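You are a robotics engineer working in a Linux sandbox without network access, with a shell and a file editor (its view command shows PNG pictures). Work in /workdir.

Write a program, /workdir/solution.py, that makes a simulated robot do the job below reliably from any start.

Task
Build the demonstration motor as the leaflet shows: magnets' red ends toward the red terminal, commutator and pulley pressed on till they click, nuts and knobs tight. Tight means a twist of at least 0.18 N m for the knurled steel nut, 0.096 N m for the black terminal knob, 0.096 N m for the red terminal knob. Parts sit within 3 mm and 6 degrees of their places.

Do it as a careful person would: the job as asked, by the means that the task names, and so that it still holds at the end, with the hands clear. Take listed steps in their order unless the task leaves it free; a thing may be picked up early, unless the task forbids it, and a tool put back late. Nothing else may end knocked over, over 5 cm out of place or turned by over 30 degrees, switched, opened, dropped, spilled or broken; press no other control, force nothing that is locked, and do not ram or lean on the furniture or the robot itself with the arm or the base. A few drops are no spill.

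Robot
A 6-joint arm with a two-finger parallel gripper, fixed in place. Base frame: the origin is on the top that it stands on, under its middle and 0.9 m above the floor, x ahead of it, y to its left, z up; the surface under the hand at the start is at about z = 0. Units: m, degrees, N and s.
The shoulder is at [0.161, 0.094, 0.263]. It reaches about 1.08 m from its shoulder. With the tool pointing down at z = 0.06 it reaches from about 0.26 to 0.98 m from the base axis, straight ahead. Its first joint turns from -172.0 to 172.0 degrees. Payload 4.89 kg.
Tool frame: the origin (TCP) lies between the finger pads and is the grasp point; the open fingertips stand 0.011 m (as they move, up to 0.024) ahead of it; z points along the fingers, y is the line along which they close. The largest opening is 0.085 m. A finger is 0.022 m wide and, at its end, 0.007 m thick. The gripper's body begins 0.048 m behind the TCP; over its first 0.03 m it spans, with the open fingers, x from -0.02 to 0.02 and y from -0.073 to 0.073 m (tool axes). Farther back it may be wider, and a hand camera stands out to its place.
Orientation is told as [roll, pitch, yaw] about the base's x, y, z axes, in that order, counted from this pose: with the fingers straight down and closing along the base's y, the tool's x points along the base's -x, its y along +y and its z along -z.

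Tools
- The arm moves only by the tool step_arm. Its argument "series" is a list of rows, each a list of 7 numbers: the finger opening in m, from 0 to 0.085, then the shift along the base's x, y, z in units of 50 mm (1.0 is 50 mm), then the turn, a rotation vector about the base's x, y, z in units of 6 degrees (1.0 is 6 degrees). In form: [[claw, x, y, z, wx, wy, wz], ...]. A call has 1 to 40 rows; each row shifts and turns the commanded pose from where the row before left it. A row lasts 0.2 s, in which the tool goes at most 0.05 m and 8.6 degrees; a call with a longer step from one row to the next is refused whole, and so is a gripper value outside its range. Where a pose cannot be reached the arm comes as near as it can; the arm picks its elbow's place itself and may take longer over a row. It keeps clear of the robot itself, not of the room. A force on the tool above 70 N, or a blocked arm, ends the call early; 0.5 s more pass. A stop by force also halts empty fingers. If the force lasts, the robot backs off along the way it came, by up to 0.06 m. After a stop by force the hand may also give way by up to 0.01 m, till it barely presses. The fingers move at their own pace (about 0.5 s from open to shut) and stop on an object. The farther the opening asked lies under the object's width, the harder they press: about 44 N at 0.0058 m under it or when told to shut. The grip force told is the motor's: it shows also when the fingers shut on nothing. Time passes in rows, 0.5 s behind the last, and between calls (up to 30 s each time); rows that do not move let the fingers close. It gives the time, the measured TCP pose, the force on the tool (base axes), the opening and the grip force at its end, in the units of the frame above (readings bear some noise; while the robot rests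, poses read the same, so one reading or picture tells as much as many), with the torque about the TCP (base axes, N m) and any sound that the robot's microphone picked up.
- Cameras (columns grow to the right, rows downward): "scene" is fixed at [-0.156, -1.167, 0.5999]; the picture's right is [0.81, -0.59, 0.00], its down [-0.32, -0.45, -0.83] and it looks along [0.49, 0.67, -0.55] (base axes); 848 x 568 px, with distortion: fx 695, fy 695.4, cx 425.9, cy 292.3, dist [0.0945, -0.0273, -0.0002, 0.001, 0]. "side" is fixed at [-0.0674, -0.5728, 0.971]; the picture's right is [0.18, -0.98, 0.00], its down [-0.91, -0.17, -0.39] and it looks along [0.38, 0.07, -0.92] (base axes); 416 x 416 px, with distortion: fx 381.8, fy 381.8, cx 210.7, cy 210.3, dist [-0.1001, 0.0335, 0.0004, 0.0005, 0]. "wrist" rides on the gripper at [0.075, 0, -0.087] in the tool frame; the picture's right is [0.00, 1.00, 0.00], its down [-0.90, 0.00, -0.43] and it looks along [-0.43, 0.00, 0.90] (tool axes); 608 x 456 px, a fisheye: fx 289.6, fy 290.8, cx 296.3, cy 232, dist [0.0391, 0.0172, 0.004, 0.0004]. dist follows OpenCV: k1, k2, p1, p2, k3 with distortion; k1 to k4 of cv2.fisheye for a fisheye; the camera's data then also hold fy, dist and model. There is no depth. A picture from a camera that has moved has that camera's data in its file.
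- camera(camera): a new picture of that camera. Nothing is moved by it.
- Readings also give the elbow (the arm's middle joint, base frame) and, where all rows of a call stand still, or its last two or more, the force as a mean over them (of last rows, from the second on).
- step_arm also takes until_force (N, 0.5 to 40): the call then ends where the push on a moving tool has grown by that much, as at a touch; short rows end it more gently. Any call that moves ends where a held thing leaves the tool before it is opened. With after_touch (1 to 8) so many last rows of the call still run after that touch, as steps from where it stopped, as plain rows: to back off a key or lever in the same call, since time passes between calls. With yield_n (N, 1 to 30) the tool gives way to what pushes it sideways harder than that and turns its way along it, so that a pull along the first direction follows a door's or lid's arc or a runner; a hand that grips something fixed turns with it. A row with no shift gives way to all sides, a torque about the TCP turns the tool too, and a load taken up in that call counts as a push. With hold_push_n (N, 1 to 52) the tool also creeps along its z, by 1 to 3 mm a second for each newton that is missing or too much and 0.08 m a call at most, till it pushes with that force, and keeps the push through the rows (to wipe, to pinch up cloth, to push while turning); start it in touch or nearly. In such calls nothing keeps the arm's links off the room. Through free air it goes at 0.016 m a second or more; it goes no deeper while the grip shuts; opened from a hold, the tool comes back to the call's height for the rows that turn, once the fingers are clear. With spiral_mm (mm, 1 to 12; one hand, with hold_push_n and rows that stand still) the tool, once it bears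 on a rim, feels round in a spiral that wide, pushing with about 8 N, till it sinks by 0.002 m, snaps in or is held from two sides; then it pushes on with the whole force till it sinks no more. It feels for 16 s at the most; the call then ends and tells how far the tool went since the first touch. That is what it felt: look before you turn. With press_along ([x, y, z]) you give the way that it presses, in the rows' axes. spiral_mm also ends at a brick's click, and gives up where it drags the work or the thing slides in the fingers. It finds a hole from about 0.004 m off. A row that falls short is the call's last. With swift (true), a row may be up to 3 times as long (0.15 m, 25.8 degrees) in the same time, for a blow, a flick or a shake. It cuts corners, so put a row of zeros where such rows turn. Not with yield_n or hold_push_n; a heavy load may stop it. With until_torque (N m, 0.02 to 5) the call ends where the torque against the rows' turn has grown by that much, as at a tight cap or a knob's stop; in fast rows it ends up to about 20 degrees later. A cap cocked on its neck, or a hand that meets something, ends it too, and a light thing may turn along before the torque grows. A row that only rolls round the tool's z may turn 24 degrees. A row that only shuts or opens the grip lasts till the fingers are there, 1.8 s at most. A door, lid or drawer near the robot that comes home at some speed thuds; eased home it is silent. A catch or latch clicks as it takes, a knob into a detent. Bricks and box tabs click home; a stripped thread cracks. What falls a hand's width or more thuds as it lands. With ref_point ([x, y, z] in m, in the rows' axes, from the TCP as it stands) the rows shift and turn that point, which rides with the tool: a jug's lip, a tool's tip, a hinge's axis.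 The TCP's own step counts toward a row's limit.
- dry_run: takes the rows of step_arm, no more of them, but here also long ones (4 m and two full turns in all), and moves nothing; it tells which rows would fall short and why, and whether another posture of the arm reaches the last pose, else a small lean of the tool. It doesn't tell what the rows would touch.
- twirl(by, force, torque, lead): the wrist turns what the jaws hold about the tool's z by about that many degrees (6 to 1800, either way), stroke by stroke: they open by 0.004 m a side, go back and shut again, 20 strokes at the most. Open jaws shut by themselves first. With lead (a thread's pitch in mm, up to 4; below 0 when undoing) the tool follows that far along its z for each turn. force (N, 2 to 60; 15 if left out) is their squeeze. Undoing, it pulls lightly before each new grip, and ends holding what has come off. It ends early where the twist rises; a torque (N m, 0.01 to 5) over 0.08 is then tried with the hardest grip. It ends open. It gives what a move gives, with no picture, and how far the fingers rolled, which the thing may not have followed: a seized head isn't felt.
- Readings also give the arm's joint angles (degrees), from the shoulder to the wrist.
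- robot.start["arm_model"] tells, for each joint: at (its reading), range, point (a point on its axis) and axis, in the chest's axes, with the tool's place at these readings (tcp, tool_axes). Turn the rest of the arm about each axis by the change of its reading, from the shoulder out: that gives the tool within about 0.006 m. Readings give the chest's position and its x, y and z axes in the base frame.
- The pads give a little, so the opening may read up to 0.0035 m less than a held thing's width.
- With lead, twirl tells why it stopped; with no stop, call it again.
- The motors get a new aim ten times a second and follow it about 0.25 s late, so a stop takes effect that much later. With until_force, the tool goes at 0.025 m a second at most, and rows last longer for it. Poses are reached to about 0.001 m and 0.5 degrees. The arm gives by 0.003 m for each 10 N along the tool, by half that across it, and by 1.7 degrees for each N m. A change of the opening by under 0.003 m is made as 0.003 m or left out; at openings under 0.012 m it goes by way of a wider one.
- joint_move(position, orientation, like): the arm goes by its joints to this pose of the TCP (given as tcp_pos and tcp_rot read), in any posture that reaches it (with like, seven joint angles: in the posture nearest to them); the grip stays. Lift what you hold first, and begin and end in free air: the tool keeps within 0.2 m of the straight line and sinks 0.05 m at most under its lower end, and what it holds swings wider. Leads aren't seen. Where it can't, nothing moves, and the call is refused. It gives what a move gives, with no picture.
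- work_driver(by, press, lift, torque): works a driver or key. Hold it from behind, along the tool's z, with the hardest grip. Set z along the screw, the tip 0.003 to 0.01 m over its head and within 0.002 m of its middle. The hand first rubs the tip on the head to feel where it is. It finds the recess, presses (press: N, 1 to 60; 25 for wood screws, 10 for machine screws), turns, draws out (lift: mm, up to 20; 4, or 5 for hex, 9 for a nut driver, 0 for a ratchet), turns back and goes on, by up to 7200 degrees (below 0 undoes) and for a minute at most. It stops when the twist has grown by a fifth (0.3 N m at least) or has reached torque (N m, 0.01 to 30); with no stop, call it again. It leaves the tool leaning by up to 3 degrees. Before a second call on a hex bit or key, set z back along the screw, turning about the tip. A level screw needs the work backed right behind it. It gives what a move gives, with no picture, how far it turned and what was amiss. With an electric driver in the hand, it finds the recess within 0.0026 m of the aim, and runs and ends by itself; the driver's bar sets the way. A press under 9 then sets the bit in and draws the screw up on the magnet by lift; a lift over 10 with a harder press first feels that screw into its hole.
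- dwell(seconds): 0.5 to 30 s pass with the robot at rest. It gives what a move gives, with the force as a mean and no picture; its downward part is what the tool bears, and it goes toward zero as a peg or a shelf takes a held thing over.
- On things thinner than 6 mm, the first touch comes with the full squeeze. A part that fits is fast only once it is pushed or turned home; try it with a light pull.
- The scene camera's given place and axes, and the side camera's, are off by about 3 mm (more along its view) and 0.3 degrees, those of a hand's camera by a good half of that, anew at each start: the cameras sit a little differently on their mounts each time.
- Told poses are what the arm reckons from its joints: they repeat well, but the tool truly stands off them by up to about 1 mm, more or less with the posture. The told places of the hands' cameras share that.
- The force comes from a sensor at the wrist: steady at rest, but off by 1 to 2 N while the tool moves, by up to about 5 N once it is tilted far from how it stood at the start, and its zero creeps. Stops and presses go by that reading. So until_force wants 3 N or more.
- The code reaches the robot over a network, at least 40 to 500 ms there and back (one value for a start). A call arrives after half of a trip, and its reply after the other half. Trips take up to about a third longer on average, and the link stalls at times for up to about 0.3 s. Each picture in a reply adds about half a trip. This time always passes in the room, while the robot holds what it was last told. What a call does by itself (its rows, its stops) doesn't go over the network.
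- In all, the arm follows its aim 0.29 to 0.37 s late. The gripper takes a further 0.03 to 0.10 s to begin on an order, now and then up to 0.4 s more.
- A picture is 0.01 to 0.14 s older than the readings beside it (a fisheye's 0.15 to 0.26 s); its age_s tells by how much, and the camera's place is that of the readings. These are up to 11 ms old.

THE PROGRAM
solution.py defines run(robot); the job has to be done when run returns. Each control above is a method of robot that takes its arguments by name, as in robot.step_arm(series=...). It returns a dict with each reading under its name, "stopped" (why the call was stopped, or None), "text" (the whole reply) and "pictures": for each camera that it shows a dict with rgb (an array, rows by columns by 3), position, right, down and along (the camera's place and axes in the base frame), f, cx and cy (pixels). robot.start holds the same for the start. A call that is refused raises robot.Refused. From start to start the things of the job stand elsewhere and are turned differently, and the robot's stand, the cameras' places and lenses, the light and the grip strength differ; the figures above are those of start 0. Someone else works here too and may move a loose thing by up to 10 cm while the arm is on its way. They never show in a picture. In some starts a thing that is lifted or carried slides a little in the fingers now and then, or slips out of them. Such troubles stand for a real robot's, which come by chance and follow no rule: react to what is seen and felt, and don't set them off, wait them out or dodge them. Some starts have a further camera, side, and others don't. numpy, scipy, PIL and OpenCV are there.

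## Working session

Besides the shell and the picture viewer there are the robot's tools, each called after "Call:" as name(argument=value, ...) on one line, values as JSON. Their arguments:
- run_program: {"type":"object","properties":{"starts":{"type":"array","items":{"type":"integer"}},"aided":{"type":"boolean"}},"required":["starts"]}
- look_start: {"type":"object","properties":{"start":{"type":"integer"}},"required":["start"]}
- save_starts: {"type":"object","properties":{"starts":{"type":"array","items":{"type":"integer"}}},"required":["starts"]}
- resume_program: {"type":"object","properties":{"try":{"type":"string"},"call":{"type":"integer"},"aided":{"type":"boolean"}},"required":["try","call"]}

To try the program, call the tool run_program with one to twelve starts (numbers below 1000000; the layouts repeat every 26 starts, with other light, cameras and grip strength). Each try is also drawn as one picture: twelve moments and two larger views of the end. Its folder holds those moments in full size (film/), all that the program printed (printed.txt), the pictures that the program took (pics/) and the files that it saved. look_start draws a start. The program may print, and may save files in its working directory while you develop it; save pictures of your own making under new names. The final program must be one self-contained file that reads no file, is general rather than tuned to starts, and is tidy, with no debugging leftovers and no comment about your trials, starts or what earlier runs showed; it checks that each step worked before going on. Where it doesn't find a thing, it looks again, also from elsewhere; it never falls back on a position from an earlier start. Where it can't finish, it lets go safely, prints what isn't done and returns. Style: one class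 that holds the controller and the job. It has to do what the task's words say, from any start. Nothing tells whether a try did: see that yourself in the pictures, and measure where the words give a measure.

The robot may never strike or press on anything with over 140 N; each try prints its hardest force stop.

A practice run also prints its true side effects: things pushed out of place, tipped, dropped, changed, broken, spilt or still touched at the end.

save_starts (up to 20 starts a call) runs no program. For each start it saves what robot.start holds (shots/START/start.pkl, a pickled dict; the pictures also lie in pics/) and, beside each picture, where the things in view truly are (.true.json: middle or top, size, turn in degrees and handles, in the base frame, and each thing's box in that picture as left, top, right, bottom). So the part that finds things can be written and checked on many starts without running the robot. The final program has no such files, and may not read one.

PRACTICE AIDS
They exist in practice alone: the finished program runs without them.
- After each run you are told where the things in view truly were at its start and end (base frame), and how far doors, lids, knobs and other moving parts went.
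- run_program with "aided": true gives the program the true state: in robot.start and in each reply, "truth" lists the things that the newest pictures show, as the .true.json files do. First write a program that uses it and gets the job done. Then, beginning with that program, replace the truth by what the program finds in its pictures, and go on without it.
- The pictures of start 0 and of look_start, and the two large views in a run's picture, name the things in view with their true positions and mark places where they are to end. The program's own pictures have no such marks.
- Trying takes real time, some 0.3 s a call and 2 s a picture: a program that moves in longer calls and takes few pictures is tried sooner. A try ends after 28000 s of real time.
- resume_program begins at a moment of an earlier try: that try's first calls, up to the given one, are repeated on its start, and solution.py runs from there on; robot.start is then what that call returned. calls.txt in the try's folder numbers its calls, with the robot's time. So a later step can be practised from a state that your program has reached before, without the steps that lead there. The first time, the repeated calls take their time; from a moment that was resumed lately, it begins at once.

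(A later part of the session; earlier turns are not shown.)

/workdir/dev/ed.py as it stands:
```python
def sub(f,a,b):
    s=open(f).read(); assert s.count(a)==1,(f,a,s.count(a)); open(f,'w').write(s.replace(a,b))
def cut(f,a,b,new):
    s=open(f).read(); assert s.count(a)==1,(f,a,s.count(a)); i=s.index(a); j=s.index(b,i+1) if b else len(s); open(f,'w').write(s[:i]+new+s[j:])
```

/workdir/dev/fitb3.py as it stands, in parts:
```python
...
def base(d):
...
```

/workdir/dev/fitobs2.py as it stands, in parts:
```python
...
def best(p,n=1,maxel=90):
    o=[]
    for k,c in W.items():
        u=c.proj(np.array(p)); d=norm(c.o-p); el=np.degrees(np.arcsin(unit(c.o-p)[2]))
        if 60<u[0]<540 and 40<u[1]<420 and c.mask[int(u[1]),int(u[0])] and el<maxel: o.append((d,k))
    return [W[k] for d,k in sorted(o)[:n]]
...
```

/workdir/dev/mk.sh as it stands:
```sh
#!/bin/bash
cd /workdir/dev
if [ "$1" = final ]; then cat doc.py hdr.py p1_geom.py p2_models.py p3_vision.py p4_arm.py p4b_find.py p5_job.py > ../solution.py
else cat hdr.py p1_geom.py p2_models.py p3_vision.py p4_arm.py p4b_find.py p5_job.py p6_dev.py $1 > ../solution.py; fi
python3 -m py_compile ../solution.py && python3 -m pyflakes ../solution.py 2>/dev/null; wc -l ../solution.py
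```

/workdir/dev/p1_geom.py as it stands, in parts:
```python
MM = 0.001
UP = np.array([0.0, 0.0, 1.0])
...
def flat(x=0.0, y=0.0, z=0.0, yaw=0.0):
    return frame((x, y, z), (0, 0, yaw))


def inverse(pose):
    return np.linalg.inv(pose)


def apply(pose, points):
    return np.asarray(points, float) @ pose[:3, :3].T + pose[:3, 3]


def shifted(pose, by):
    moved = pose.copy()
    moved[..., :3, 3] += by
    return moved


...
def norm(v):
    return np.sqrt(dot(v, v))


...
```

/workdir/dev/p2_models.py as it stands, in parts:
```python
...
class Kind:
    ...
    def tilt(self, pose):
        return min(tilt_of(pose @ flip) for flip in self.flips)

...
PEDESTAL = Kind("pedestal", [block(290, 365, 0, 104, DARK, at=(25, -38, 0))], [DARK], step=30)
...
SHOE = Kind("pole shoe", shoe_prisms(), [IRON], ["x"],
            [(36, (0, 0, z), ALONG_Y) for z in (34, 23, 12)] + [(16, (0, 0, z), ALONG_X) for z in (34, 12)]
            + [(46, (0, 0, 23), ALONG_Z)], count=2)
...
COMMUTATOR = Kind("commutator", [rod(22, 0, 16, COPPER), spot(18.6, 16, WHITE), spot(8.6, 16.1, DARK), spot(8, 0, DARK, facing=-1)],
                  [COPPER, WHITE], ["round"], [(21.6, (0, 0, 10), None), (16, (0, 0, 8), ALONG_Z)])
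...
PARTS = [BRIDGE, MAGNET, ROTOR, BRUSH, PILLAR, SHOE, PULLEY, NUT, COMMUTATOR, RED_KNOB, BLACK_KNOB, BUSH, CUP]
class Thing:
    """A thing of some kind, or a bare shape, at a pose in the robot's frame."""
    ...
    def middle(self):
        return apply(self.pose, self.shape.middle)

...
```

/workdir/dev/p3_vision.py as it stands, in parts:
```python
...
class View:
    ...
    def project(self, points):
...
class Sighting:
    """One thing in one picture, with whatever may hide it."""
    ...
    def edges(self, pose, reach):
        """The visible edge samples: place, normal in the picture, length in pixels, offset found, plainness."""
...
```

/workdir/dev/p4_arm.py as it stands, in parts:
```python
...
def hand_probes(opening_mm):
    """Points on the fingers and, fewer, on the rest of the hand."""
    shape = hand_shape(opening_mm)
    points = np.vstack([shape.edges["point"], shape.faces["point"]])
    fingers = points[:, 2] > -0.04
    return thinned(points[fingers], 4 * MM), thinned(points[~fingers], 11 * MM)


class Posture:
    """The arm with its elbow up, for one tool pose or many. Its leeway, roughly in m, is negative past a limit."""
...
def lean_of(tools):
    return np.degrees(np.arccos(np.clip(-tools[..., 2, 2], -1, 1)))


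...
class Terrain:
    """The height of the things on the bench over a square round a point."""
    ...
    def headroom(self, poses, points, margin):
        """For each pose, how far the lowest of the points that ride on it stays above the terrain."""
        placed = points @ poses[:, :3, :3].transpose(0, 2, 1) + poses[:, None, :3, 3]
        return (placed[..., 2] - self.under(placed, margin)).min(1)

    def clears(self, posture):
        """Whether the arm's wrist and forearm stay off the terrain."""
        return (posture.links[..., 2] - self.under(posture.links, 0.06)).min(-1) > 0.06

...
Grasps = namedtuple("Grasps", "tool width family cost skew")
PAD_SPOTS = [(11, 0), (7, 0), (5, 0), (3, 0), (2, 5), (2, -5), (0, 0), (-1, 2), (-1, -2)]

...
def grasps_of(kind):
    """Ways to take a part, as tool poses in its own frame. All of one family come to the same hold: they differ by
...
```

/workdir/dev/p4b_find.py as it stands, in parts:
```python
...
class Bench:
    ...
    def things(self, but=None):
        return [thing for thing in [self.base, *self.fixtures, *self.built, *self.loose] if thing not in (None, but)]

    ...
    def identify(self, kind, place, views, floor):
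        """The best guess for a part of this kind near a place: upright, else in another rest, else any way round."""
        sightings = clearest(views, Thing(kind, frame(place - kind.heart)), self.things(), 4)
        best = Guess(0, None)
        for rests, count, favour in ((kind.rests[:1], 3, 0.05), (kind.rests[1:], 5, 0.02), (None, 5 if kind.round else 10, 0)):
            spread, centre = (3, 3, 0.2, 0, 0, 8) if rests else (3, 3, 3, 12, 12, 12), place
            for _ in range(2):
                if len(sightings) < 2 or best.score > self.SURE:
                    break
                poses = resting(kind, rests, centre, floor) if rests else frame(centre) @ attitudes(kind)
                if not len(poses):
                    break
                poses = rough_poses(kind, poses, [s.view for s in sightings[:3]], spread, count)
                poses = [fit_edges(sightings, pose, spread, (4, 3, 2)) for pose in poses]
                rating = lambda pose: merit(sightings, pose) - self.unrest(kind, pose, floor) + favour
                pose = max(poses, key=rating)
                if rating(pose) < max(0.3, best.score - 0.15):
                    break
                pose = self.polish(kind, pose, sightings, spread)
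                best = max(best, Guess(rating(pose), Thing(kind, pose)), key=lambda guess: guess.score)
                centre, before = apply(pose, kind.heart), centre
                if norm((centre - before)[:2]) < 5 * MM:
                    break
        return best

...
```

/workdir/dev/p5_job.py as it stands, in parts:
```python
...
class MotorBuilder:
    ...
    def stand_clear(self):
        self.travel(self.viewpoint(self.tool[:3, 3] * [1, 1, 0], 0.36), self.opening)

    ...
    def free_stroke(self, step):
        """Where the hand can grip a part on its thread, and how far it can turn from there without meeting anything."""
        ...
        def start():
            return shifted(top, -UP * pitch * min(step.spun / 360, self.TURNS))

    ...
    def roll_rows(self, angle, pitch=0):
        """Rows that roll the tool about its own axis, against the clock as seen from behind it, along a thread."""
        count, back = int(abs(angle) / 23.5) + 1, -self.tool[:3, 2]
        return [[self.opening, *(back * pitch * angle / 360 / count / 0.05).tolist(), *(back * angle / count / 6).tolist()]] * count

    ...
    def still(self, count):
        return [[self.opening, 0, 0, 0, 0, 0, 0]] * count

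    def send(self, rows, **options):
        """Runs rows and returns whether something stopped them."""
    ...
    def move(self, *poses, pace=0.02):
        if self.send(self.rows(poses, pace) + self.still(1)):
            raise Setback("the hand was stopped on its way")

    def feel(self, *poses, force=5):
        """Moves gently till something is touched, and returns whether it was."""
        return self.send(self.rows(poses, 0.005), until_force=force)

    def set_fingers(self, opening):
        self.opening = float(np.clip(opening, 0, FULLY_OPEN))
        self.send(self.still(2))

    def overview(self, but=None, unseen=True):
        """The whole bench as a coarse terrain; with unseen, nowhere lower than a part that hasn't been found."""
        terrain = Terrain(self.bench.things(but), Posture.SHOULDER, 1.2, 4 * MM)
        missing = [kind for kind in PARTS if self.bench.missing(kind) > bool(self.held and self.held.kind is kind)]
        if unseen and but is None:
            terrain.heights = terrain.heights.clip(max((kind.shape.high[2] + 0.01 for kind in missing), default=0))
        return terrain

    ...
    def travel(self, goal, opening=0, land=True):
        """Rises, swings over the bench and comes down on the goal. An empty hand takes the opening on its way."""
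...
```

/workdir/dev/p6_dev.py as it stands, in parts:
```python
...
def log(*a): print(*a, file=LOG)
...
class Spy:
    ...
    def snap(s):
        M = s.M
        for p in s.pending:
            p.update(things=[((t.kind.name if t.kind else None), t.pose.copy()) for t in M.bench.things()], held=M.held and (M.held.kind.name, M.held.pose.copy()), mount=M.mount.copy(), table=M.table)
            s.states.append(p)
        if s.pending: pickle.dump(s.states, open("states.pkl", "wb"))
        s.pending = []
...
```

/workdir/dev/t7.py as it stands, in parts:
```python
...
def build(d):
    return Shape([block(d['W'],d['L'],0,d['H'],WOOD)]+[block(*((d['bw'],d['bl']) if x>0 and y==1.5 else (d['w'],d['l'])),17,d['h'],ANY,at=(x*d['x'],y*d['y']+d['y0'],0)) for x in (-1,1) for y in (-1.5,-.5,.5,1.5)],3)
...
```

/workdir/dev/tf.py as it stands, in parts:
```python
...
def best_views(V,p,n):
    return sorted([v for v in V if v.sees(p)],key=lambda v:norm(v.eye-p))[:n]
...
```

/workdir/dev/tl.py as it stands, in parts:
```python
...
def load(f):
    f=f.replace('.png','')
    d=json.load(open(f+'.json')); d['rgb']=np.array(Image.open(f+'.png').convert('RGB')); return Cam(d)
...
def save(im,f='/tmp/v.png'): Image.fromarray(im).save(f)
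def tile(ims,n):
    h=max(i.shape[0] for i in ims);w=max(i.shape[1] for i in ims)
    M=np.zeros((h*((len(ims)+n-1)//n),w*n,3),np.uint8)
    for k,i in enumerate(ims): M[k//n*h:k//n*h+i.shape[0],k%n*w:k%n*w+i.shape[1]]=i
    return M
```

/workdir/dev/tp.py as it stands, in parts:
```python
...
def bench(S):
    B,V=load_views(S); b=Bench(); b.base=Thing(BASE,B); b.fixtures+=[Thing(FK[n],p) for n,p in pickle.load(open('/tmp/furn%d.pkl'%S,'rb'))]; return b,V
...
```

```bash
cd /workdir/dev; (timeout 560 python3 tall.py 28 31 33 35 39 41 > /tmp/a.txt &  timeout 560 python3 tall.py 45 46 48 49 50 > /tmp/b.txt; wait); cat /tmp/a.txt /tmp/b.txt | grep -v "^[0-9]* \[" 
```

```text
   47s idge 0.90, gnet 0.86, gnet 0.84, otor 0.75, lder 0.68, lder 0.66, llar 0.62, llar 0.61, shoe 0.79, lley 0.74 t0,  nut 0.75,  nut 0.72, ator 0.62, knob 0.83 t0, knob 0.76, bush 0.80,  cup 0.74,  MISSING ['pole shoe'] rej [('knob', 0.49), ('llar', 0.42)]
   35s idge 0.87, gnet 0.89, gnet 0.88, otor 0.71, lder 0.73, lder 0.71, llar 0.64, llar 0.64, shoe 0.86, shoe 0.78, lley 0.82 t0,  nut 0.87,  nut 0.86, ator 0.74, knob 0.80 t0, knob 0.78, bush 0.79,  cup 0.80,   [] rej [('llar', 0.4), ('llar', 0.4)]
   27s idge 0.92, gnet 0.93, gnet 0.92, otor 0.81, lder 0.80, lder 0.77, llar 0.75, llar 0.74, shoe 0.80, shoe 0.68 BAD(shoe d11 t90/60 a90), lley 0.77 t0,  nut 0.87,  nut 0.86, ator 0.73, knob 0.90 t0, knob 0.83, bush 0.86,  cup 0.82,   [] rej []
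   21s idge 0.94, gnet 0.91, gnet 0.89, otor 0.78, lder 0.84, lder 0.82, llar 0.75, llar 0.75, shoe 0.92, shoe 0.80, lley 0.69 t49,  nut 0.90,  nut 0.84, ator 0.68, knob 0.91 t0, knob 0.86, bush 0.86,  cup 0.86,   [] rej []
   32s idge 0.92, gnet 0.91, gnet 0.89, otor 0.76, lder 0.75, lder 0.75, llar 0.73, llar 0.72, shoe 0.88, shoe 0.85, lley 0.71 t49,  nut 0.87,  nut 0.86, ator 0.61, knob 0.86 t0, knob 0.76, bush 0.84,  cup 0.85,   [] rej []
   27s idge 0.77 BAD(idge d7 t0/0 a1), gnet 0.90, gnet 0.88, otor 0.84, lder 0.83, lder 0.79, llar 0.71, llar 0.70, shoe 0.85, shoe 0.84, lley 0.75 t0,  nut 0.83, ator 0.71, knob 0.89 t0, knob 0.84,  cup 0.77,  MISSING ['knurled nut', 'flanged bush'] rej []
   32s idge 0.92, gnet 0.92, gnet 0.90, otor 0.77, lder 0.82, lder 0.79, llar 0.75, llar 0.73, shoe 0.81, shoe 0.77, lley 0.64 t52,  nut 0.83,  nut 0.82, ator 0.68, knob 0.88 t0, knob 0.80, bush 0.84,  cup 0.86,   [] rej []
   33s idge 0.83, gnet 0.89, gnet 0.88, otor 0.72, lder 0.76, lder 0.74, llar 0.72, llar 0.68, shoe 0.89, shoe 0.72, lley 0.84 t0,  nut 0.83,  nut 0.83, ator 0.65, knob 0.87 t0, knob 0.80, bush 0.80,  cup 0.76,   [] rej []
   35s idge 0.85, gnet 0.83, gnet 0.81, otor 0.69, lder 0.70, lder 0.69, llar 0.66, llar 0.64, shoe 0.79, shoe 0.78, lley 0.78 t0,  nut 0.78,  nut 0.75, ator 0.67, knob 0.77 t0, knob 0.77, bush 0.71,  cup 0.74,   [] rej []
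   31s idge 0.88, gnet 0.91, gnet 0.88, otor 0.80, lder 0.79, lder 0.76, llar 0.78, llar 0.72, shoe 0.86, shoe 0.86, lley 0.68 t55,  nut 0.89,  nut 0.86, ator 0.76, knob 0.87 t0, knob 0.82, bush 0.74,  cup 0.85,   [] rej []
   28s idge 0.88, gnet 0.93, gnet 0.87, otor 0.76, lder 0.80, lder 0.76, llar 0.73, llar 0.71, shoe 0.88, shoe 0.82, lley 0.82 t0,  nut 0.88,  nut 0.85, ator 0.70, knob 0.87 t0, knob 0.80, bush 0.85,  cup 0.83,   [] rej []
```

```bash
cd /workdir/dev; grep "==" ../runs/026_start4/log.txt | cut -c1-120; grep -c "pic " ../runs/026_start4/log.txt; grep -c "  #" ../runs/026_start4/log.txt; (python3 tplan.py 31 33 35 & python3 tplan.py 48 46 49 45; wait)
```

```text
== t116 [230 s real, cpu 37] bearing cup: done
== t149 [272 s real, cpu 43] the pole shoe slipped out of the fingers
== t220 [389 s real, cpu 54] first pole shoe: done
== t220 [391 s real, cpu 55] moving the pole shoe to where it can be taken better
== t264 [461 s real, cpu 63] moving the pole shoe to where it can be taken better
== t357 [629 s real, cpu 68] second pole shoe: done
== t392 [686 s real, cpu 70] first magnet: done
== t419 [725 s real, cpu 72] second magnet: done
== t447 [771 s real, cpu 77] rotor: done
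== t502 [860 s real, cpu 81] commutator: done
== t543 [934 s real, cpu 83] first brush holder: done
== t576 [988 s real, cpu 85] second brush holder: done
== t604 [1034 s real, cpu 88] first pillar: done
== t632 [1080 s real, cpu 89] second pillar: done
== t675 [1155 s real, cpu 93] bridge: done
== t711 [1224 s real, cpu 95] flanged bush: done
== t845 [1516 s real, cpu 100] first nut: done
== t968 [1780 s real, cpu 103] second nut: done
== t1005 [1847 s real, cpu 106] pulley: done
== t1178 [2233 s real, cpu 109] red knob: done
== t1347 [2626 s real, cpu 112] black knob: done
== t1367 [2651 s real, cpu 115] the motor is built
178
410
31 50s g cup 1.8 l0/0 g12 3.0s;  shoe 2.0 l8/8 g12 4.5s;  shoe 3.9 l0/0 g12 0.6s; agnet 1.8 l0/0 g12 3.1s; agnet 6.8 l8/8 g12 0.3s; rotor 0.7 l0/0 g12 9.2s; commutator NO PLAN; older 4.0 l8/8 g12 1.4s; older 3.7 l8/8 g12 0.3s; illar 2.4 l0/0 g12 8.3s; illar 3.6 l8/8 g12 3.5s; ridge 1.4 l0/0 g12 2.8s;  bush 3.1 l0/0 g12 1.9s; t nut 1.2 l0/0 g12 4.2s stroke 335; d nut 1.2 l0/0 g12 1.9s stroke 335; ulley 3.6 l8/8 g12 1.3s;  knob 6.3 l15/15 g12 1.0s stroke 105;  knob 1.6 l0/0 g12 1.9s stroke 125
33 35s g cup 1.8 l0/0 g12 1.5s;  shoe STAGE(t62>0)9.3 l5/68 g12 0.5s;  shoe STAGE(t90>0)13.0 l23/68 g12 0.5s; agnet 1.7 l0/0 g12 0.6s; agnet 9.2 l23/22 g12 0.5s; rotor 0.8 l0/0 g12 6.8s; tator 4.6 l8/8 g12 1.4s; older 4.0 l8/8 g12 0.5s; older 3.7 l8/8 g12 0.3s; illar 2.4 l0/0 g12 8.1s; illar 3.2 l0/0 g12 3.6s; ridge 1.4 l0/0 g12 0.6s;  bush 3.7 l0/0 g12 1.1s; t nut 1.2 l0/0 g12 2.7s stroke 335; d nut 4.0 l15/15 g12 1.0s stroke 335; ulley 0.7 l0/0 g12 1.9s;  knob 1.8 l0/0 g12 1.6s stroke 105;  knob 1.6 l0/0 g12 1.6s stroke 125
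35 28s g cup 1.8 l0/0 g12 1.3s;  shoe 2.2 l8/8 g12 0.8s;  shoe 6.6 l8/8 g12 0.3s; agnet 2.0 l0/0 g12 1.0s; agnet 6.0 l0/0 g12 0.5s; rotor 1.9 l0/0 g12 6.0s; tator 6.0 l0/0 g12 1.2s; older 4.0 l8/8 g12 0.5s; older 3.7 l8/8 g12 0.2s; illar 3.6 l8/8 g12 4.1s; illar 5.6 l15/15 g12 1.0s; ridge 7.2 l23/23 g12 0.7s;  bush 3.1 l0/0 g12 1.2s; t nut 1.2 l0/0 g12 3.3s stroke 335; d nut 1.2 l0/0 g12 1.8s stroke 335; ulley STAGE(t49>0)6.2 l8/52 g12 0.9s;  knob 1.6 l0/0 g12 1.7s stroke 105;  knob 1.6 l0/0 g12 1.7s stroke 125
48 53s g cup 1.8 l0/0 g12 3.5s;  shoe 3.9 l0/0 g12 3.5s;  shoe STAGE(t90>90)6.5 l0/0 g12 1.4s; agnet 1.9 l0/0 g12 3.6s; agnet 2.0 l0/0 g12 0.4s; rotor 0.8 l0/0 g12 8.8s; tator 4.1 l8/8 g12 2.1s; older 4.0 l8/8 g12 1.4s; older 3.7 l8/8 g12 0.3s; illar 2.4 l0/0 g12 8.3s; illar 3.6 l7/8 g12 3.8s; ridge 1.4 l0/0 g12 2.9s;  bush 12.1 l22/22 g12 1.2s; t nut 1.2 l0/0 g12 3.9s stroke 330; d nut 1.6 l0/0 g12 2.0s stroke 330; ulley 2.1 l7/8 g12 1.4s;  knob STAGE(t0>0)11.3 l30/30 g12 1.8s stroke 105;  knob 1.4 l0/0 g12 1.9s stroke 125
46 30s g cup STAGE(t90>14)12.0 l12/68 g12 1.7s;  shoe 2.0 l8/8 g12 1.0s;  shoe 2.4 l8/8 g12 0.6s; agnet 2.2 l0/0 g12 0.9s; agnet 2.2 l0/0 g12 0.4s; rotor 0.8 l0/0 g12 7.1s; tator 4.1 l8/8 g12 1.5s; older 4.0 l8/8 g12 0.5s; older 3.7 l8/8 g12 0.3s; illar 3.6 l8/8 g12 4.2s; illar 5.2 l15/15 g12 1.0s; ridge 4.6 l8/8 g12 0.5s;  bush 3.1 l0/0 g12 1.2s; t nut 1.2 l0/0 g12 2.9s stroke 330; d nut 1.2 l0/0 g12 1.5s stroke 330; ulley 0.8 l0/0 g12 1.8s;  knob 1.4 l0/0 g12 1.8s stroke 105;  knob 1.5 l0/0 g12 1.2s stroke 125
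49 32s g cup 1.7 l0/0 g12 1.5s;  shoe 2.5 l8/8 g12 0.5s;  shoe STAGE(t90>0)13.6 l45/45 g12 0.6s; agnet 1.9 l0/0 g12 0.9s; agnet 1.9 l0/0 g12 0.4s; rotor 0.7 l0/0 g12 6.7s; tator 6.1 l8/8 g12 0.6s; older 4.0 l8/8 g12 0.5s; older 3.7 l8/8 g12 0.2s; illar 2.4 l0/0 g12 6.0s; illar 4.0 l8/8 g12 2.5s; ridge 2.1 l0/0 g12 0.5s;  bush 3.3 l0/0 g12 0.9s; t nut 1.2 l0/0 g12 3.4s stroke 335; d nut 1.2 l0/0 g12 1.7s stroke 335; ulley STAGE(t55>0)7.3 l3/53 g12 0.8s;  knob 1.6 l0/0 g12 1.9s stroke 105;  knob 1.7 l0/0 g12 2.1s stroke 125
45 37s g cup 1.8 l0/0 g12 1.7s;  shoe 3.9 l0/0 g12 0.4s;  shoe STAGE(t18>0)2.3 l18/0 g12 8.9s; agnet 1.6 l0/0 g12 0.7s; agnet 2.7 l0/0 g12 0.3s; rotor 0.8 l0/0 g12 7.4s; tator 4.1 l7/8 g12 1.5s; older 4.0 l8/8 g12 0.6s; older 3.7 l8/8 g12 0.3s; illar 3.6 l7/8 g12 3.8s; illar 5.9 l15/15 g12 0.9s; ridge 6.0 l15/15 g12 0.3s;  bush 3.4 l0/0 g12 1.5s; t nut 1.2 l0/0 g12 2.4s stroke 330; d nut STAGE(t0>0)9.2 l30/30 g12 1.1s stroke 330; ulley STAGE(t52>0)5.9 l9/45 g12 2.5s;  knob 3.2 l0/0 g12 1.4s stroke 105;  knob 1.4 l0/0 g12 1.5s stroke 125
```

```bash
cd /workdir/dev; cat tf.py; cat t5.py t7.py; python3 - <<'E'
import json,glob
for S in (7,5):
    f=glob.glob('/workdir/shots/%d/pics/*scene*.true.json'%S)+glob.glob('/workdir/shots/%d/*scene*.true.json'%S)
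    d=json.load(open(f[0]))
    for t in (d if isinstance(d,list) else d.get('things',d)):
        if 'shoe' in str(t) or 'commut' in str(t): print(S,t)
E
```

```text
from data import *
R=pickle.load(open('cal.pkl','rb'))
def load_views(S):
    _,V=views(S); c=R[S]
    for v in V: v.mount(c['mount']); v.balance(c['table'])
    return c['B'],V
def best_views(V,p,n):
    return sorted([v for v in V if v.sees(p)],key=lambda v:norm(v.eye-p))[:n]
if __name__=='__main__':
  out_all={}
  for S in STARTS[:int(sys.argv[1])]:
    B,V=load_views(S); t0=time.time(); out=[]
    things=[Thing(BASE.shape,B,BASE)]; line=''
    for kinds,z in (((PLAIN_TRAY,FITTED_TRAY),.009),)*2+(((RACK,),.018),)+(((LEAFLET,),0),)*2:
        sw=Sweep(V,B,(-.9,-.35),(.55,.5),.005,[z]); ter=Terrain(things,B[:3,3],1.0,.004)
        sc,at=sw.footprint(kinds[0],ter.under(sw.points,.01)==0); res=[]
        for kind in kinds:
            for yaw in (0,180):
                pose=at@flat(yaw=yaw)@frame(-kind.shape.middle*[1,1,0]); t=Thing(kind.shape,pose,kind); pts=apply(pose,kind.shape.few_faces['point'])
                vs=sorted(V,key=lambda v:-(v.sees(pts)/norm(pts-v.eye)).sum())[:4]
                sg=[Sighting(t,v,things) for v in vs]; t.pose=fit_edges(sg,pose,(5,5,0,0,0,1.5),(6,4,3,2)); l=sum(s.match(t.pose) for s in sg); res.append((l[1]-.4*l[0],t,likeness(sg,t.pose)))
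        res.sort(key=lambda r:-r[0]); l,t,lk=res[0]; things.append(t); q=inverse(B)@t.pose
        line+=' | %s %.2f (%.0f %.0f %.0f) %.2f d%.0f'%(t.kind.name[:6],sc,*(q[:2,3]*1000),yaw_of(q),lk[0],l-res[1][0])
    print(S,line,'%.1f'%(time.time()-t0)); out_all[S]=[(t.kind.name,t.pose) for t in things]
  pickle.dump(out_all,open('furn.pkl','wb'))
from tp import *
KN={k.name:k for k in PARTS}; ims=[]
for S,kind in ((31,COMMUTATOR),(41,BUSH),(48,SHOE),(41,NUT)):
    b,V=bench(S); b.loose=[Thing(KN[n],p) for n,p in pickle.load(open('/tmp/loose%d.pkl'%S,'rb'))]
    c=[t for t in b.loose if t.kind is kind] if kind is not NUT else [t for t in truth(S) if t.kind is NUT and t.tilt>20]
    t=max(c,key=lambda t:kind.tilt(t.pose)); print(S,kind.name,apply(inverse(b.base.pose),t.middle)*1000,t.middle,norm(t.middle[:2]),(inverse(b.base.pose)@t.pose)[:3,2].round(2))
    for v in best_views(V,t.middle,3):
        z=2.2;size=330; lo=v.project(t.middle)-size/z/2
        im=cv2.warpAffine(v.smooth.astype(np.uint8),np.array([[z,0,-lo[0]*z],[0,z,-lo[1]*z]]),(size,size),flags=cv2.INTER_CUBIC)
        T=[o for o in b.things() if o.kind is not PEDESTAL]
        for o in T:
            e=Sighting(o,v,[q for q in T if q is not o]).edges(o.pose,2)
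            for p in ((v.project(e[0])-lo)*z if e else []):
                if abs(p).max()<3000: cv2.circle(im,tuple(int(q*16) for q in p),8,(255,0,255),-1,cv2.LINE_AA,4)
        ims.append(im)
save(tile(ims,3))
from tp import *
def build(d):
    return Shape([block(d['W'],d['L'],0,d['H'],WOOD)]+[block(*((d['bw'],d['bl']) if x>0 and y==1.5 else (d['w'],d['l'])),17,d['h'],ANY,at=(x*d['x'],y*d['y']+d['y0'],0)) for x in (-1,1) for y in (-1.5,-.5,.5,1.5)],3)
d=dict(W=96,L=247,H=18,bw=33,bl=38,w=19,l=38,h=42,x=25,y=62,y0=0)
D=[]
for S in (31,48,46,28,45):
    b,V=bench(S); t=[t for t in b.fixtures if t.kind is RACK][0]
    P=b.base.pose@flat(*(inverse(b.base.pose)@t.pose)[:2,3]); vs=[s.view for s in clearest(V,t,b.things(but=t),4)]
    k=Thing(Shape([block(96,247,0,18,WOOD)],4),P); sg=[Sighting(k,v,[]) for v in vs]
    P=max((fit_edges(sg,P@flat(dx),(6,6,0,0,0,2),(6,4,3,2,1.5)) for dx in (-.004,-.008,0)),key=lambda p:sum(s.match(p) for s in sg)[1]); D.append([P,vs]); print((inverse(b.base.pose)@P)[:2,3]*1000,yaw_of(inverse(b.base.pose)@P))
def score(d,refit=False):
    sh=build(d); tot=np.zeros(2)
    for e in D:
        sg=[Sighting(Thing(sh,e[0]),v,[]) for v in e[1]]
        if refit: e[0]=fit_edges(sg,e[0],(3,3,0,0,0,1),(3,2,1.5))
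        tot+=sum(s.match(e[0]) for s in sg)[:2]
    return tot[1]/tot[0]
for step in (1,1,1,.5):
    best=score(d,step<2)
    for k in d:
        for sgn in (1,-1):
            while (s:=score(dict(d,**{k:d[k]+sgn*step})))>best: best=s; d[k]+=sgn*step
    print(round(best,3),d,flush=True)
ims=[]
for P,vs in D[:1]:
  for v in vs[:2]:
    t=Thing(build(d),P); z=2; size=600; lo=v.project(t.middle)-size/z/2
    im=cv2.warpAffine(v.smooth.astype(np.uint8),np.array([[z,0,-lo[0]*z],[0,z,-lo[1]*z]]),(size,size),flags=cv2.INTER_CUBIC)
    e=Sighting(t,v,[]).edges(t.pose,2)
    for p in (v.project(e[0])-lo)*z: cv2.circle(im,tuple(int(q*16) for q in p),8,(255,0,255),-1,cv2.LINE_AA,4)
    ims.append(im)
save(tile(ims,2))
7 {'name': 'pole shoe', 'centre': [0.22, -0.264, 0.018], 'size': [0.016, 0.036, 0.046], 'yaw': 89.0, 'tilt': 61, 'foot_top_z': [0.0, 0.036], 'box': [364, 232, 389, 257]}
7 {'name': 'pole shoe', 'centre': [0.186, -0.442, 0.019], 'size': [0.016, 0.036, 0.046], 'yaw': 91.0, 'tilt': 60, 'foot_top_z': [0.0, 0.037], 'box': [390, 289, 418, 306]}
7 {'name': 'copper commutator', 'centre': [0.111, -0.469, 0.008], 'size': [0.022, 0.021, 0.016], 'yaw': -38.0, 'tilt': 0, 'foot_top_z': [0.0, 0.016], 'box': [370, 316, 382, 331]}
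5 {'name': 'pole shoe', 'centre': [0.403, -0.457, 0.023], 'size': [0.016, 0.036, 0.046], 'yaw': -85.0, 'tilt': 0, 'foot_top_z': [0.0, 0.046], 'box': [450, 236, 472, 266]}
5 {'name': 'pole shoe', 'centre': [0.083, -0.637, 0.023], 'size': [0.016, 0.036, 0.046], 'yaw': -104.0, 'tilt': 0, 'foot_top_z': [0.0, 0.046], 'box': [316, 353, 345, 386]}
5 {'name': 'copper commutator', 'centre': [0.341, -0.264, 0.01], 'size': [0.022, 0.021, 0.016], 'yaw': -30.0, 'tilt': 90, 'foot_top_z': [-0.004, 0.025], 'box': [384, 208, 395, 221]}
```

```bash
cd /workdir/dev; cat > t9.py <<'E'
from tp import *
KN={k.name:k for k in PARTS}; ims=[]
for S,kind,sel in ((31,COMMUTATOR,0),(33,SHOE,0),(33,SHOE,1)):
    b,V=bench(S); b.loose=[Thing(KN[n],p) for n,p in pickle.load(open('/tmp/loose%d.pkl'%S,'rb'))]
    t=[t for t in b.loose if t.kind is kind][sel]; print(S,kind.name,apply(inverse(b.base.pose),t.middle)*1000,t.middle,norm(t.middle[:2]),(inverse(b.base.pose)@t.pose)[:3,:3].round(2))
    for v in best_views(V,t.middle,3):
        z=3;size=380; lo=v.project(t.middle)-size/z/2
        im=cv2.warpAffine(v.smooth.astype(np.uint8),np.array([[z,0,-lo[0]*z],[0,z,-lo[1]*z]]),(size,size),flags=cv2.INTER_CUBIC)
        T=[o for o in b.things() if o.kind is not PEDESTAL]
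        for o in T:
            e=Sighting(o,v,[q for q in T if q is not o]).edges(o.pose,2)
            for p in ((v.project(e[0])-lo)*z if e else []):
                if abs(p).max()<3000: cv2.circle(im,tuple(int(q*16) for q in p),8,(255,0,255),-1,cv2.LINE_AA,4)
        ims.append(im)
save(tile(ims,3))
E
python3 t9.py
```

```text
31 commutator [-311.6    59.21   10.92] [ 0.34 -0.26  0.01] 0.43169039851363755 [[ 0.    0.48 -0.87]
 [ 0.    0.87  0.48]
 [ 1.   -0.    0.  ]]
33 pole shoe [-311.45  -11.83   18.36] [ 0.22 -0.26  0.02] 0.34275944454294 [[-0.47 -0.03 -0.88]
 [ 0.03 -1.    0.02]
 [-0.88 -0.02  0.47]]
33 pole shoe [-134.82  -46.89    8.11] [ 0.18 -0.44  0.01] 0.4769997149840321 [[ 0.   -0.02 -1.  ]
 [ 0.   -1.    0.02]
 [-1.   -0.   -0.  ]]
```

View /tmp/v.png

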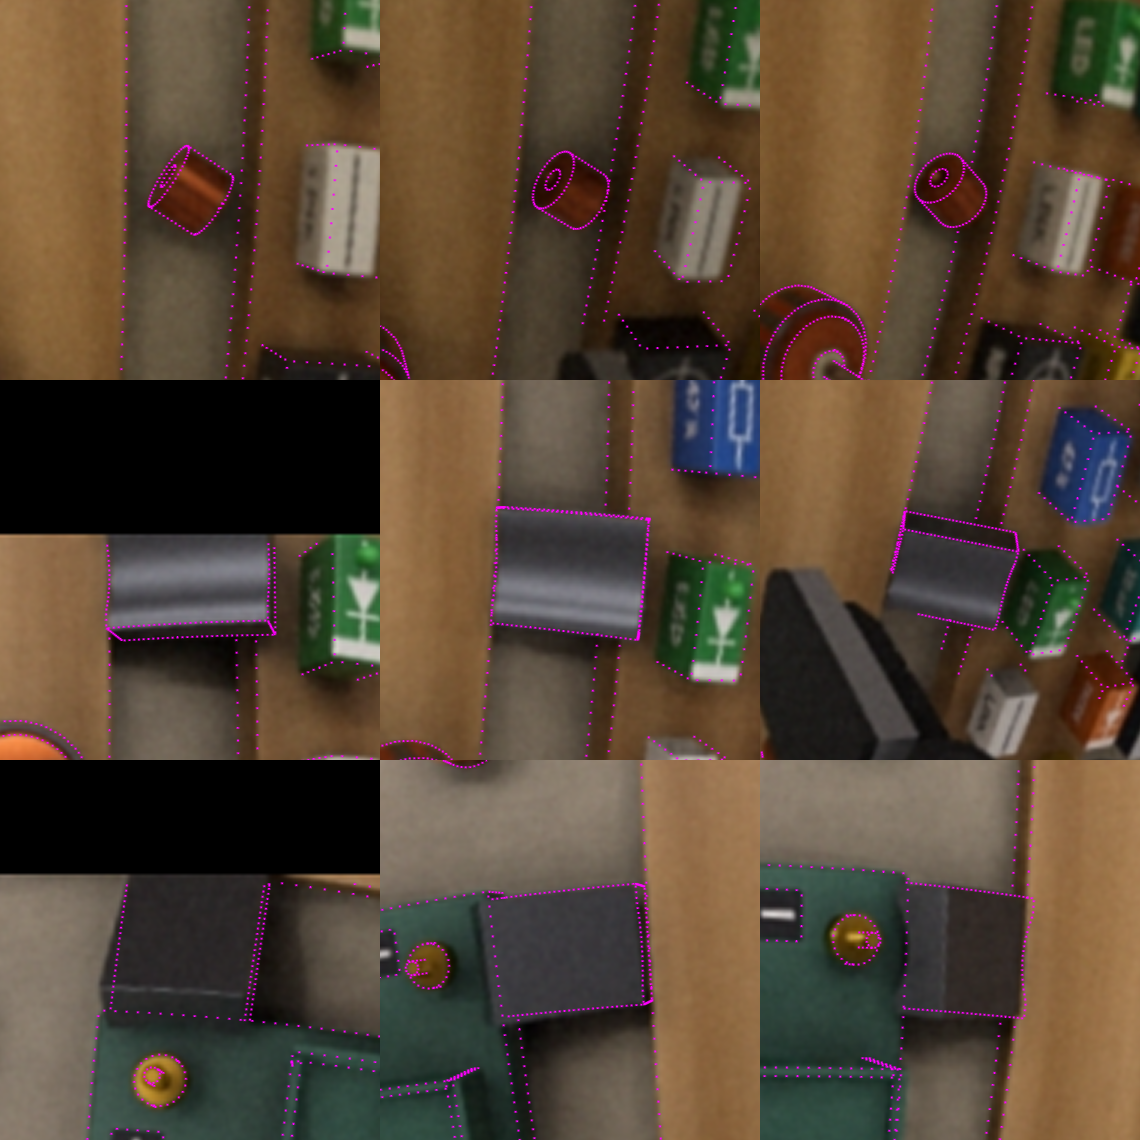

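```bash
cd /workdir/dev; cat > t6.py <<'E'
from tp import *
KN={k.name:k for k in PARTS}
class R: pass
S=31; kind=COMMUTATOR
b,V=bench(S); b.loose=[Thing(KN[n],p) for n,p in pickle.load(open('/tmp/loose%d.pkl'%S,'rb'))]
r=R(); r.start=pickle.load(open('/workdir/shots/%d/start.pkl'%(S%26),'rb')); M=MotorBuilder(r); M.bench=b
part=[t for t in b.loose if t.kind is kind][0]
for spots in ([(2,5),(2,-5)],[(3,9),(3,-9)],[(5,9),(5,-9)],[(3,12),(3,-12)],[(2,8),(2,-8)]):
  PAD_SPOTS[:]=spots; grasps_of.cache_clear(); import lib; g=grasps_of(kind); tools=part.pose@g.tool
  P=Posture(tools); backed=tools@M.BACK_OFF; lw=np.minimum(P.leeway,Posture(shifted(backed,UP*.03)).leeway); ov=M.overview(but=part)
  a=lean_of(tools)<70; a&=lw>.002; c=a&ov.clears(P)
  ter=Terrain(b.things(but=part),part.pose[:3,3]); i=np.flatnonzero(c&(g.width==g.width[0])); w=g.width[0]
  for gap in (.007,.004):
    room=ter.room(tools[i],(w,w+gap)); print(spots,gap,np.bincount(room))
    pr=hand_probes(round((w+gap)/MM)); h0=ter.headroom(tools[i],pr[0],.0015); h1=ter.headroom(tools[i],pr[1],.004)
    o=np.argsort(-np.minimum(h0,h1))[:3]; print('   ',h0[o]*1000,h1[o]*1000,lean_of(tools[i[o]]),(inverse(b.base.pose)@tools[i[o]])[:,:3,2].round(2).tolist())
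E
python3 t6.py
```

```text
[(2, 5), (2, -5)] 0.007 [552]
    [-1.12 -1.13 -1.37] [ 9.9   1.45 17.66] [60.   30.   21.31] [[-0.76, 0.42, -0.5], [-0.24, -0.44, -0.87], [-0.28, -0.23, -0.93]]
[(2, 5), (2, -5)] 0.004 [551   1]
    [1.79 0.58 0.58] [9.9  2.5  0.16] [60.   45.86 45.86] [[-0.76, 0.42, -0.5], [-0.68, 0.23, -0.7], [-0.68, 0.23, -0.7]]
[(3, 9), (3, -9)] 0.007 [505   2]
    [1.72 1.72 1.62] [22.9  22.9  28.37] [10. 10. 15.] [[0.08, 0.15, -0.98], [0.08, 0.15, -0.98], [0.23, -0.13, -0.97]]
[(3, 9), (3, -9)] 0.004 [504   3]
    [1.76 1.76 1.63] [19.74 19.74  7.39] [12.48 12.48 60.5 ] [[0.2, 0.09, -0.98], [0.2, 0.09, -0.98], [-0.8, 0.34, -0.49]]
[(5, 9), (5, -9)] 0.007 [552]
    [-0.25 -0.25 -0.32] [20.93 20.93 26.43] [10. 10. 15.] [[0.08, 0.15, -0.98], [0.08, 0.15, -0.98], [0.23, -0.13, -0.97]]
[(5, 9), (5, -9)] 0.004 [552]
    [ 0.14  0.14 -0.19] [26.3  26.3  17.79] [15.   15.   12.48] [[0.23, -0.13, -0.97], [0.23, -0.13, -0.97], [0.2, 0.09, -0.98]]
[(3, 12), (3, -12)] 0.007 [331   2]
    [1.98 1.98 1.9 ] [22.9  22.9  29.14] [10. 10. 15.] [[0.08, 0.15, -0.98], [0.08, 0.15, -0.98], [0.23, -0.13, -0.97]]
[(3, 12), (3, -12)] 0.004 [329   4]
    [3.1  3.1  2.24] [29.42 29.42 20.13] [15.   15.   12.48] [[0.23, -0.13, -0.97], [0.23, -0.13, -0.97], [0.2, 0.09, -0.98]]
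[(2, 8), (2, -8)] 0.007 [497]
    [1.48 1.14 1.14] [12.49 24.1  24.1 ] [60.   12.48 12.48] [[-0.76, 0.42, -0.5], [-0.03, 0.21, -0.98], [-0.03, 0.21, -0.98]]
[(2, 8), (2, -8)] 0.004 [493   4]
    [2.47 2.47 2.67] [21.89 21.89  2.25] [10.   10.   45.86] [[0.08, 0.15, -0.98], [0.08, 0.15, -0.98], [-0.68, 0.23, -0.7]]
```

```bash
cd /workdir/dev; python3 - <<'E'
from ed import *
sub('p4_arm.py','(2, 5), (2, -5), (0, 0)','(2, 5), (2, -5), (3, 9), (3, -9), (0, 0)')
sub('p4b_find.py','''                if len(sightings) < 2 or best.score > self.SURE:
                    break''','''                if len(sightings) < 2 or best.score > self.SURE and kind.tilt(best.thing.pose) < 5:
                    break''')
E
cat > x2.py <<'E'
def measure_twist(M):
    for step in M.steps:
        if step.twist and step.part:
            width = step.kind.pinches[0][0]
            top, stroke = M.free_stroke(step)
            at = shifted(top @ flat(yaw=min(stroke, 60)), -UP * step.thread)
            M.travel(at @ M.BACK_OFF, width + 0.01); M.feel(at, force=6); M.move(at)
            M.set_fingers(0); M.send(M.still(3)); out = [M.reading["torque"][2]]
            for k in range(12):
                M.send(M.roll_rows(0.4 if k < 6 else 2) + M.still(1)); out.append(M.reading["torque"][2])
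            M.send(M.roll_rows(-1) * 20, until_torque=0.5); out.append(M.reading["torque"][2])
            print(step.name, "undo twist", np.array(out).round(2).tolist())
            M.set_fingers(width + 0.01); M.move(M.tool @ M.BACK_OFF)
    M.stand_clear()
def run(robot):
    spy = Spy(robot); M = spy.M = MotorBuilder(spy)
    try: M.build(); measure_twist(M)
    except Exception: log(traceback.format_exc()); print(traceback.format_exc()[-900:])
    spy.snap()
E
(python3 tall.py 33 48 & python3 tall.py 31 46; wait) | grep -v "^[0-9]* \["; (python3 tplan.py 31 & python3 tplan.py 33; wait) | cut -c1-330; ./mk.sh x2.py
```

```text
   31s idge 0.92, gnet 0.93, gnet 0.92, otor 0.81, lder 0.80, lder 0.77, llar 0.75, llar 0.74, shoe 0.83, shoe 0.80, lley 0.77 t0,  nut 0.87,  nut 0.86, ator 0.73, knob 0.90 t0, knob 0.83, bush 0.86,  cup 0.82,   [] rej []
   33s idge 0.87, gnet 0.89, gnet 0.88, otor 0.71, lder 0.73, lder 0.71, llar 0.64, llar 0.64, shoe 0.86, shoe 0.78, lley 0.82 t0,  nut 0.87,  nut 0.86, ator 0.74, knob 0.80 t0, knob 0.78, bush 0.79,  cup 0.80,   [] rej [('llar', 0.4), ('llar', 0.4)]
   32s idge 0.83, gnet 0.89, gnet 0.88, otor 0.72, lder 0.76, lder 0.74, llar 0.72, llar 0.68, shoe 0.89, shoe 0.72, lley 0.84 t0,  nut 0.83,  nut 0.83, ator 0.65, knob 0.87 t0, knob 0.80, bush 0.80,  cup 0.76,   [] rej []
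   35s idge 0.85, gnet 0.83, gnet 0.81, otor 0.69, lder 0.70, lder 0.69, llar 0.66, llar 0.64, shoe 0.79, shoe 0.78, lley 0.78 t0,  nut 0.78,  nut 0.75, ator 0.67, knob 0.77 t0, knob 0.77, bush 0.71,  cup 0.74,   [] rej []
31 60s g cup 1.8 l0/0 g12 3.3s;  shoe 2.0 l8/8 g12 5.2s;  shoe 3.9 l0/0 g12 0.6s; agnet 1.8 l0/0 g12 3.6s; agnet 6.8 l15/15 g12 0.3s; rotor 0.7 l0/0 g12 10.4s; tator STAGE(t90>90)10.9 l15/15 g7 1.4s; older 4.0 l8/8 g12 1.7s; older 3.7 l8/8 g12 0.3s; illar 2.4 l0/0 g12 9.5s; illar 3.6 l8/8 g12 4.2s; ridge 1.4 l0/0 g12 3.4s;  bush
33 61s g cup 1.8 l0/0 g12 3.5s;  shoe STAGE(t59>0)7.4 l21/38 g12 4.9s;  shoe STAGE(t62>0)9.2 l5/68 g12 0.5s; agnet 1.7 l0/0 g12 3.3s; agnet 7.9 l23/22 g12 0.7s; rotor 0.8 l0/0 g12 10.5s; tator 4.6 l8/8 g12 1.9s; older 4.0 l8/8 g12 1.5s; older 3.7 l8/8 g12 0.3s; illar 2.4 l0/0 g12 10.3s; illar 3.2 l0/0 g12 4.7s; ridge 1.4 l0/0 g1
2066 ../solution.py
```

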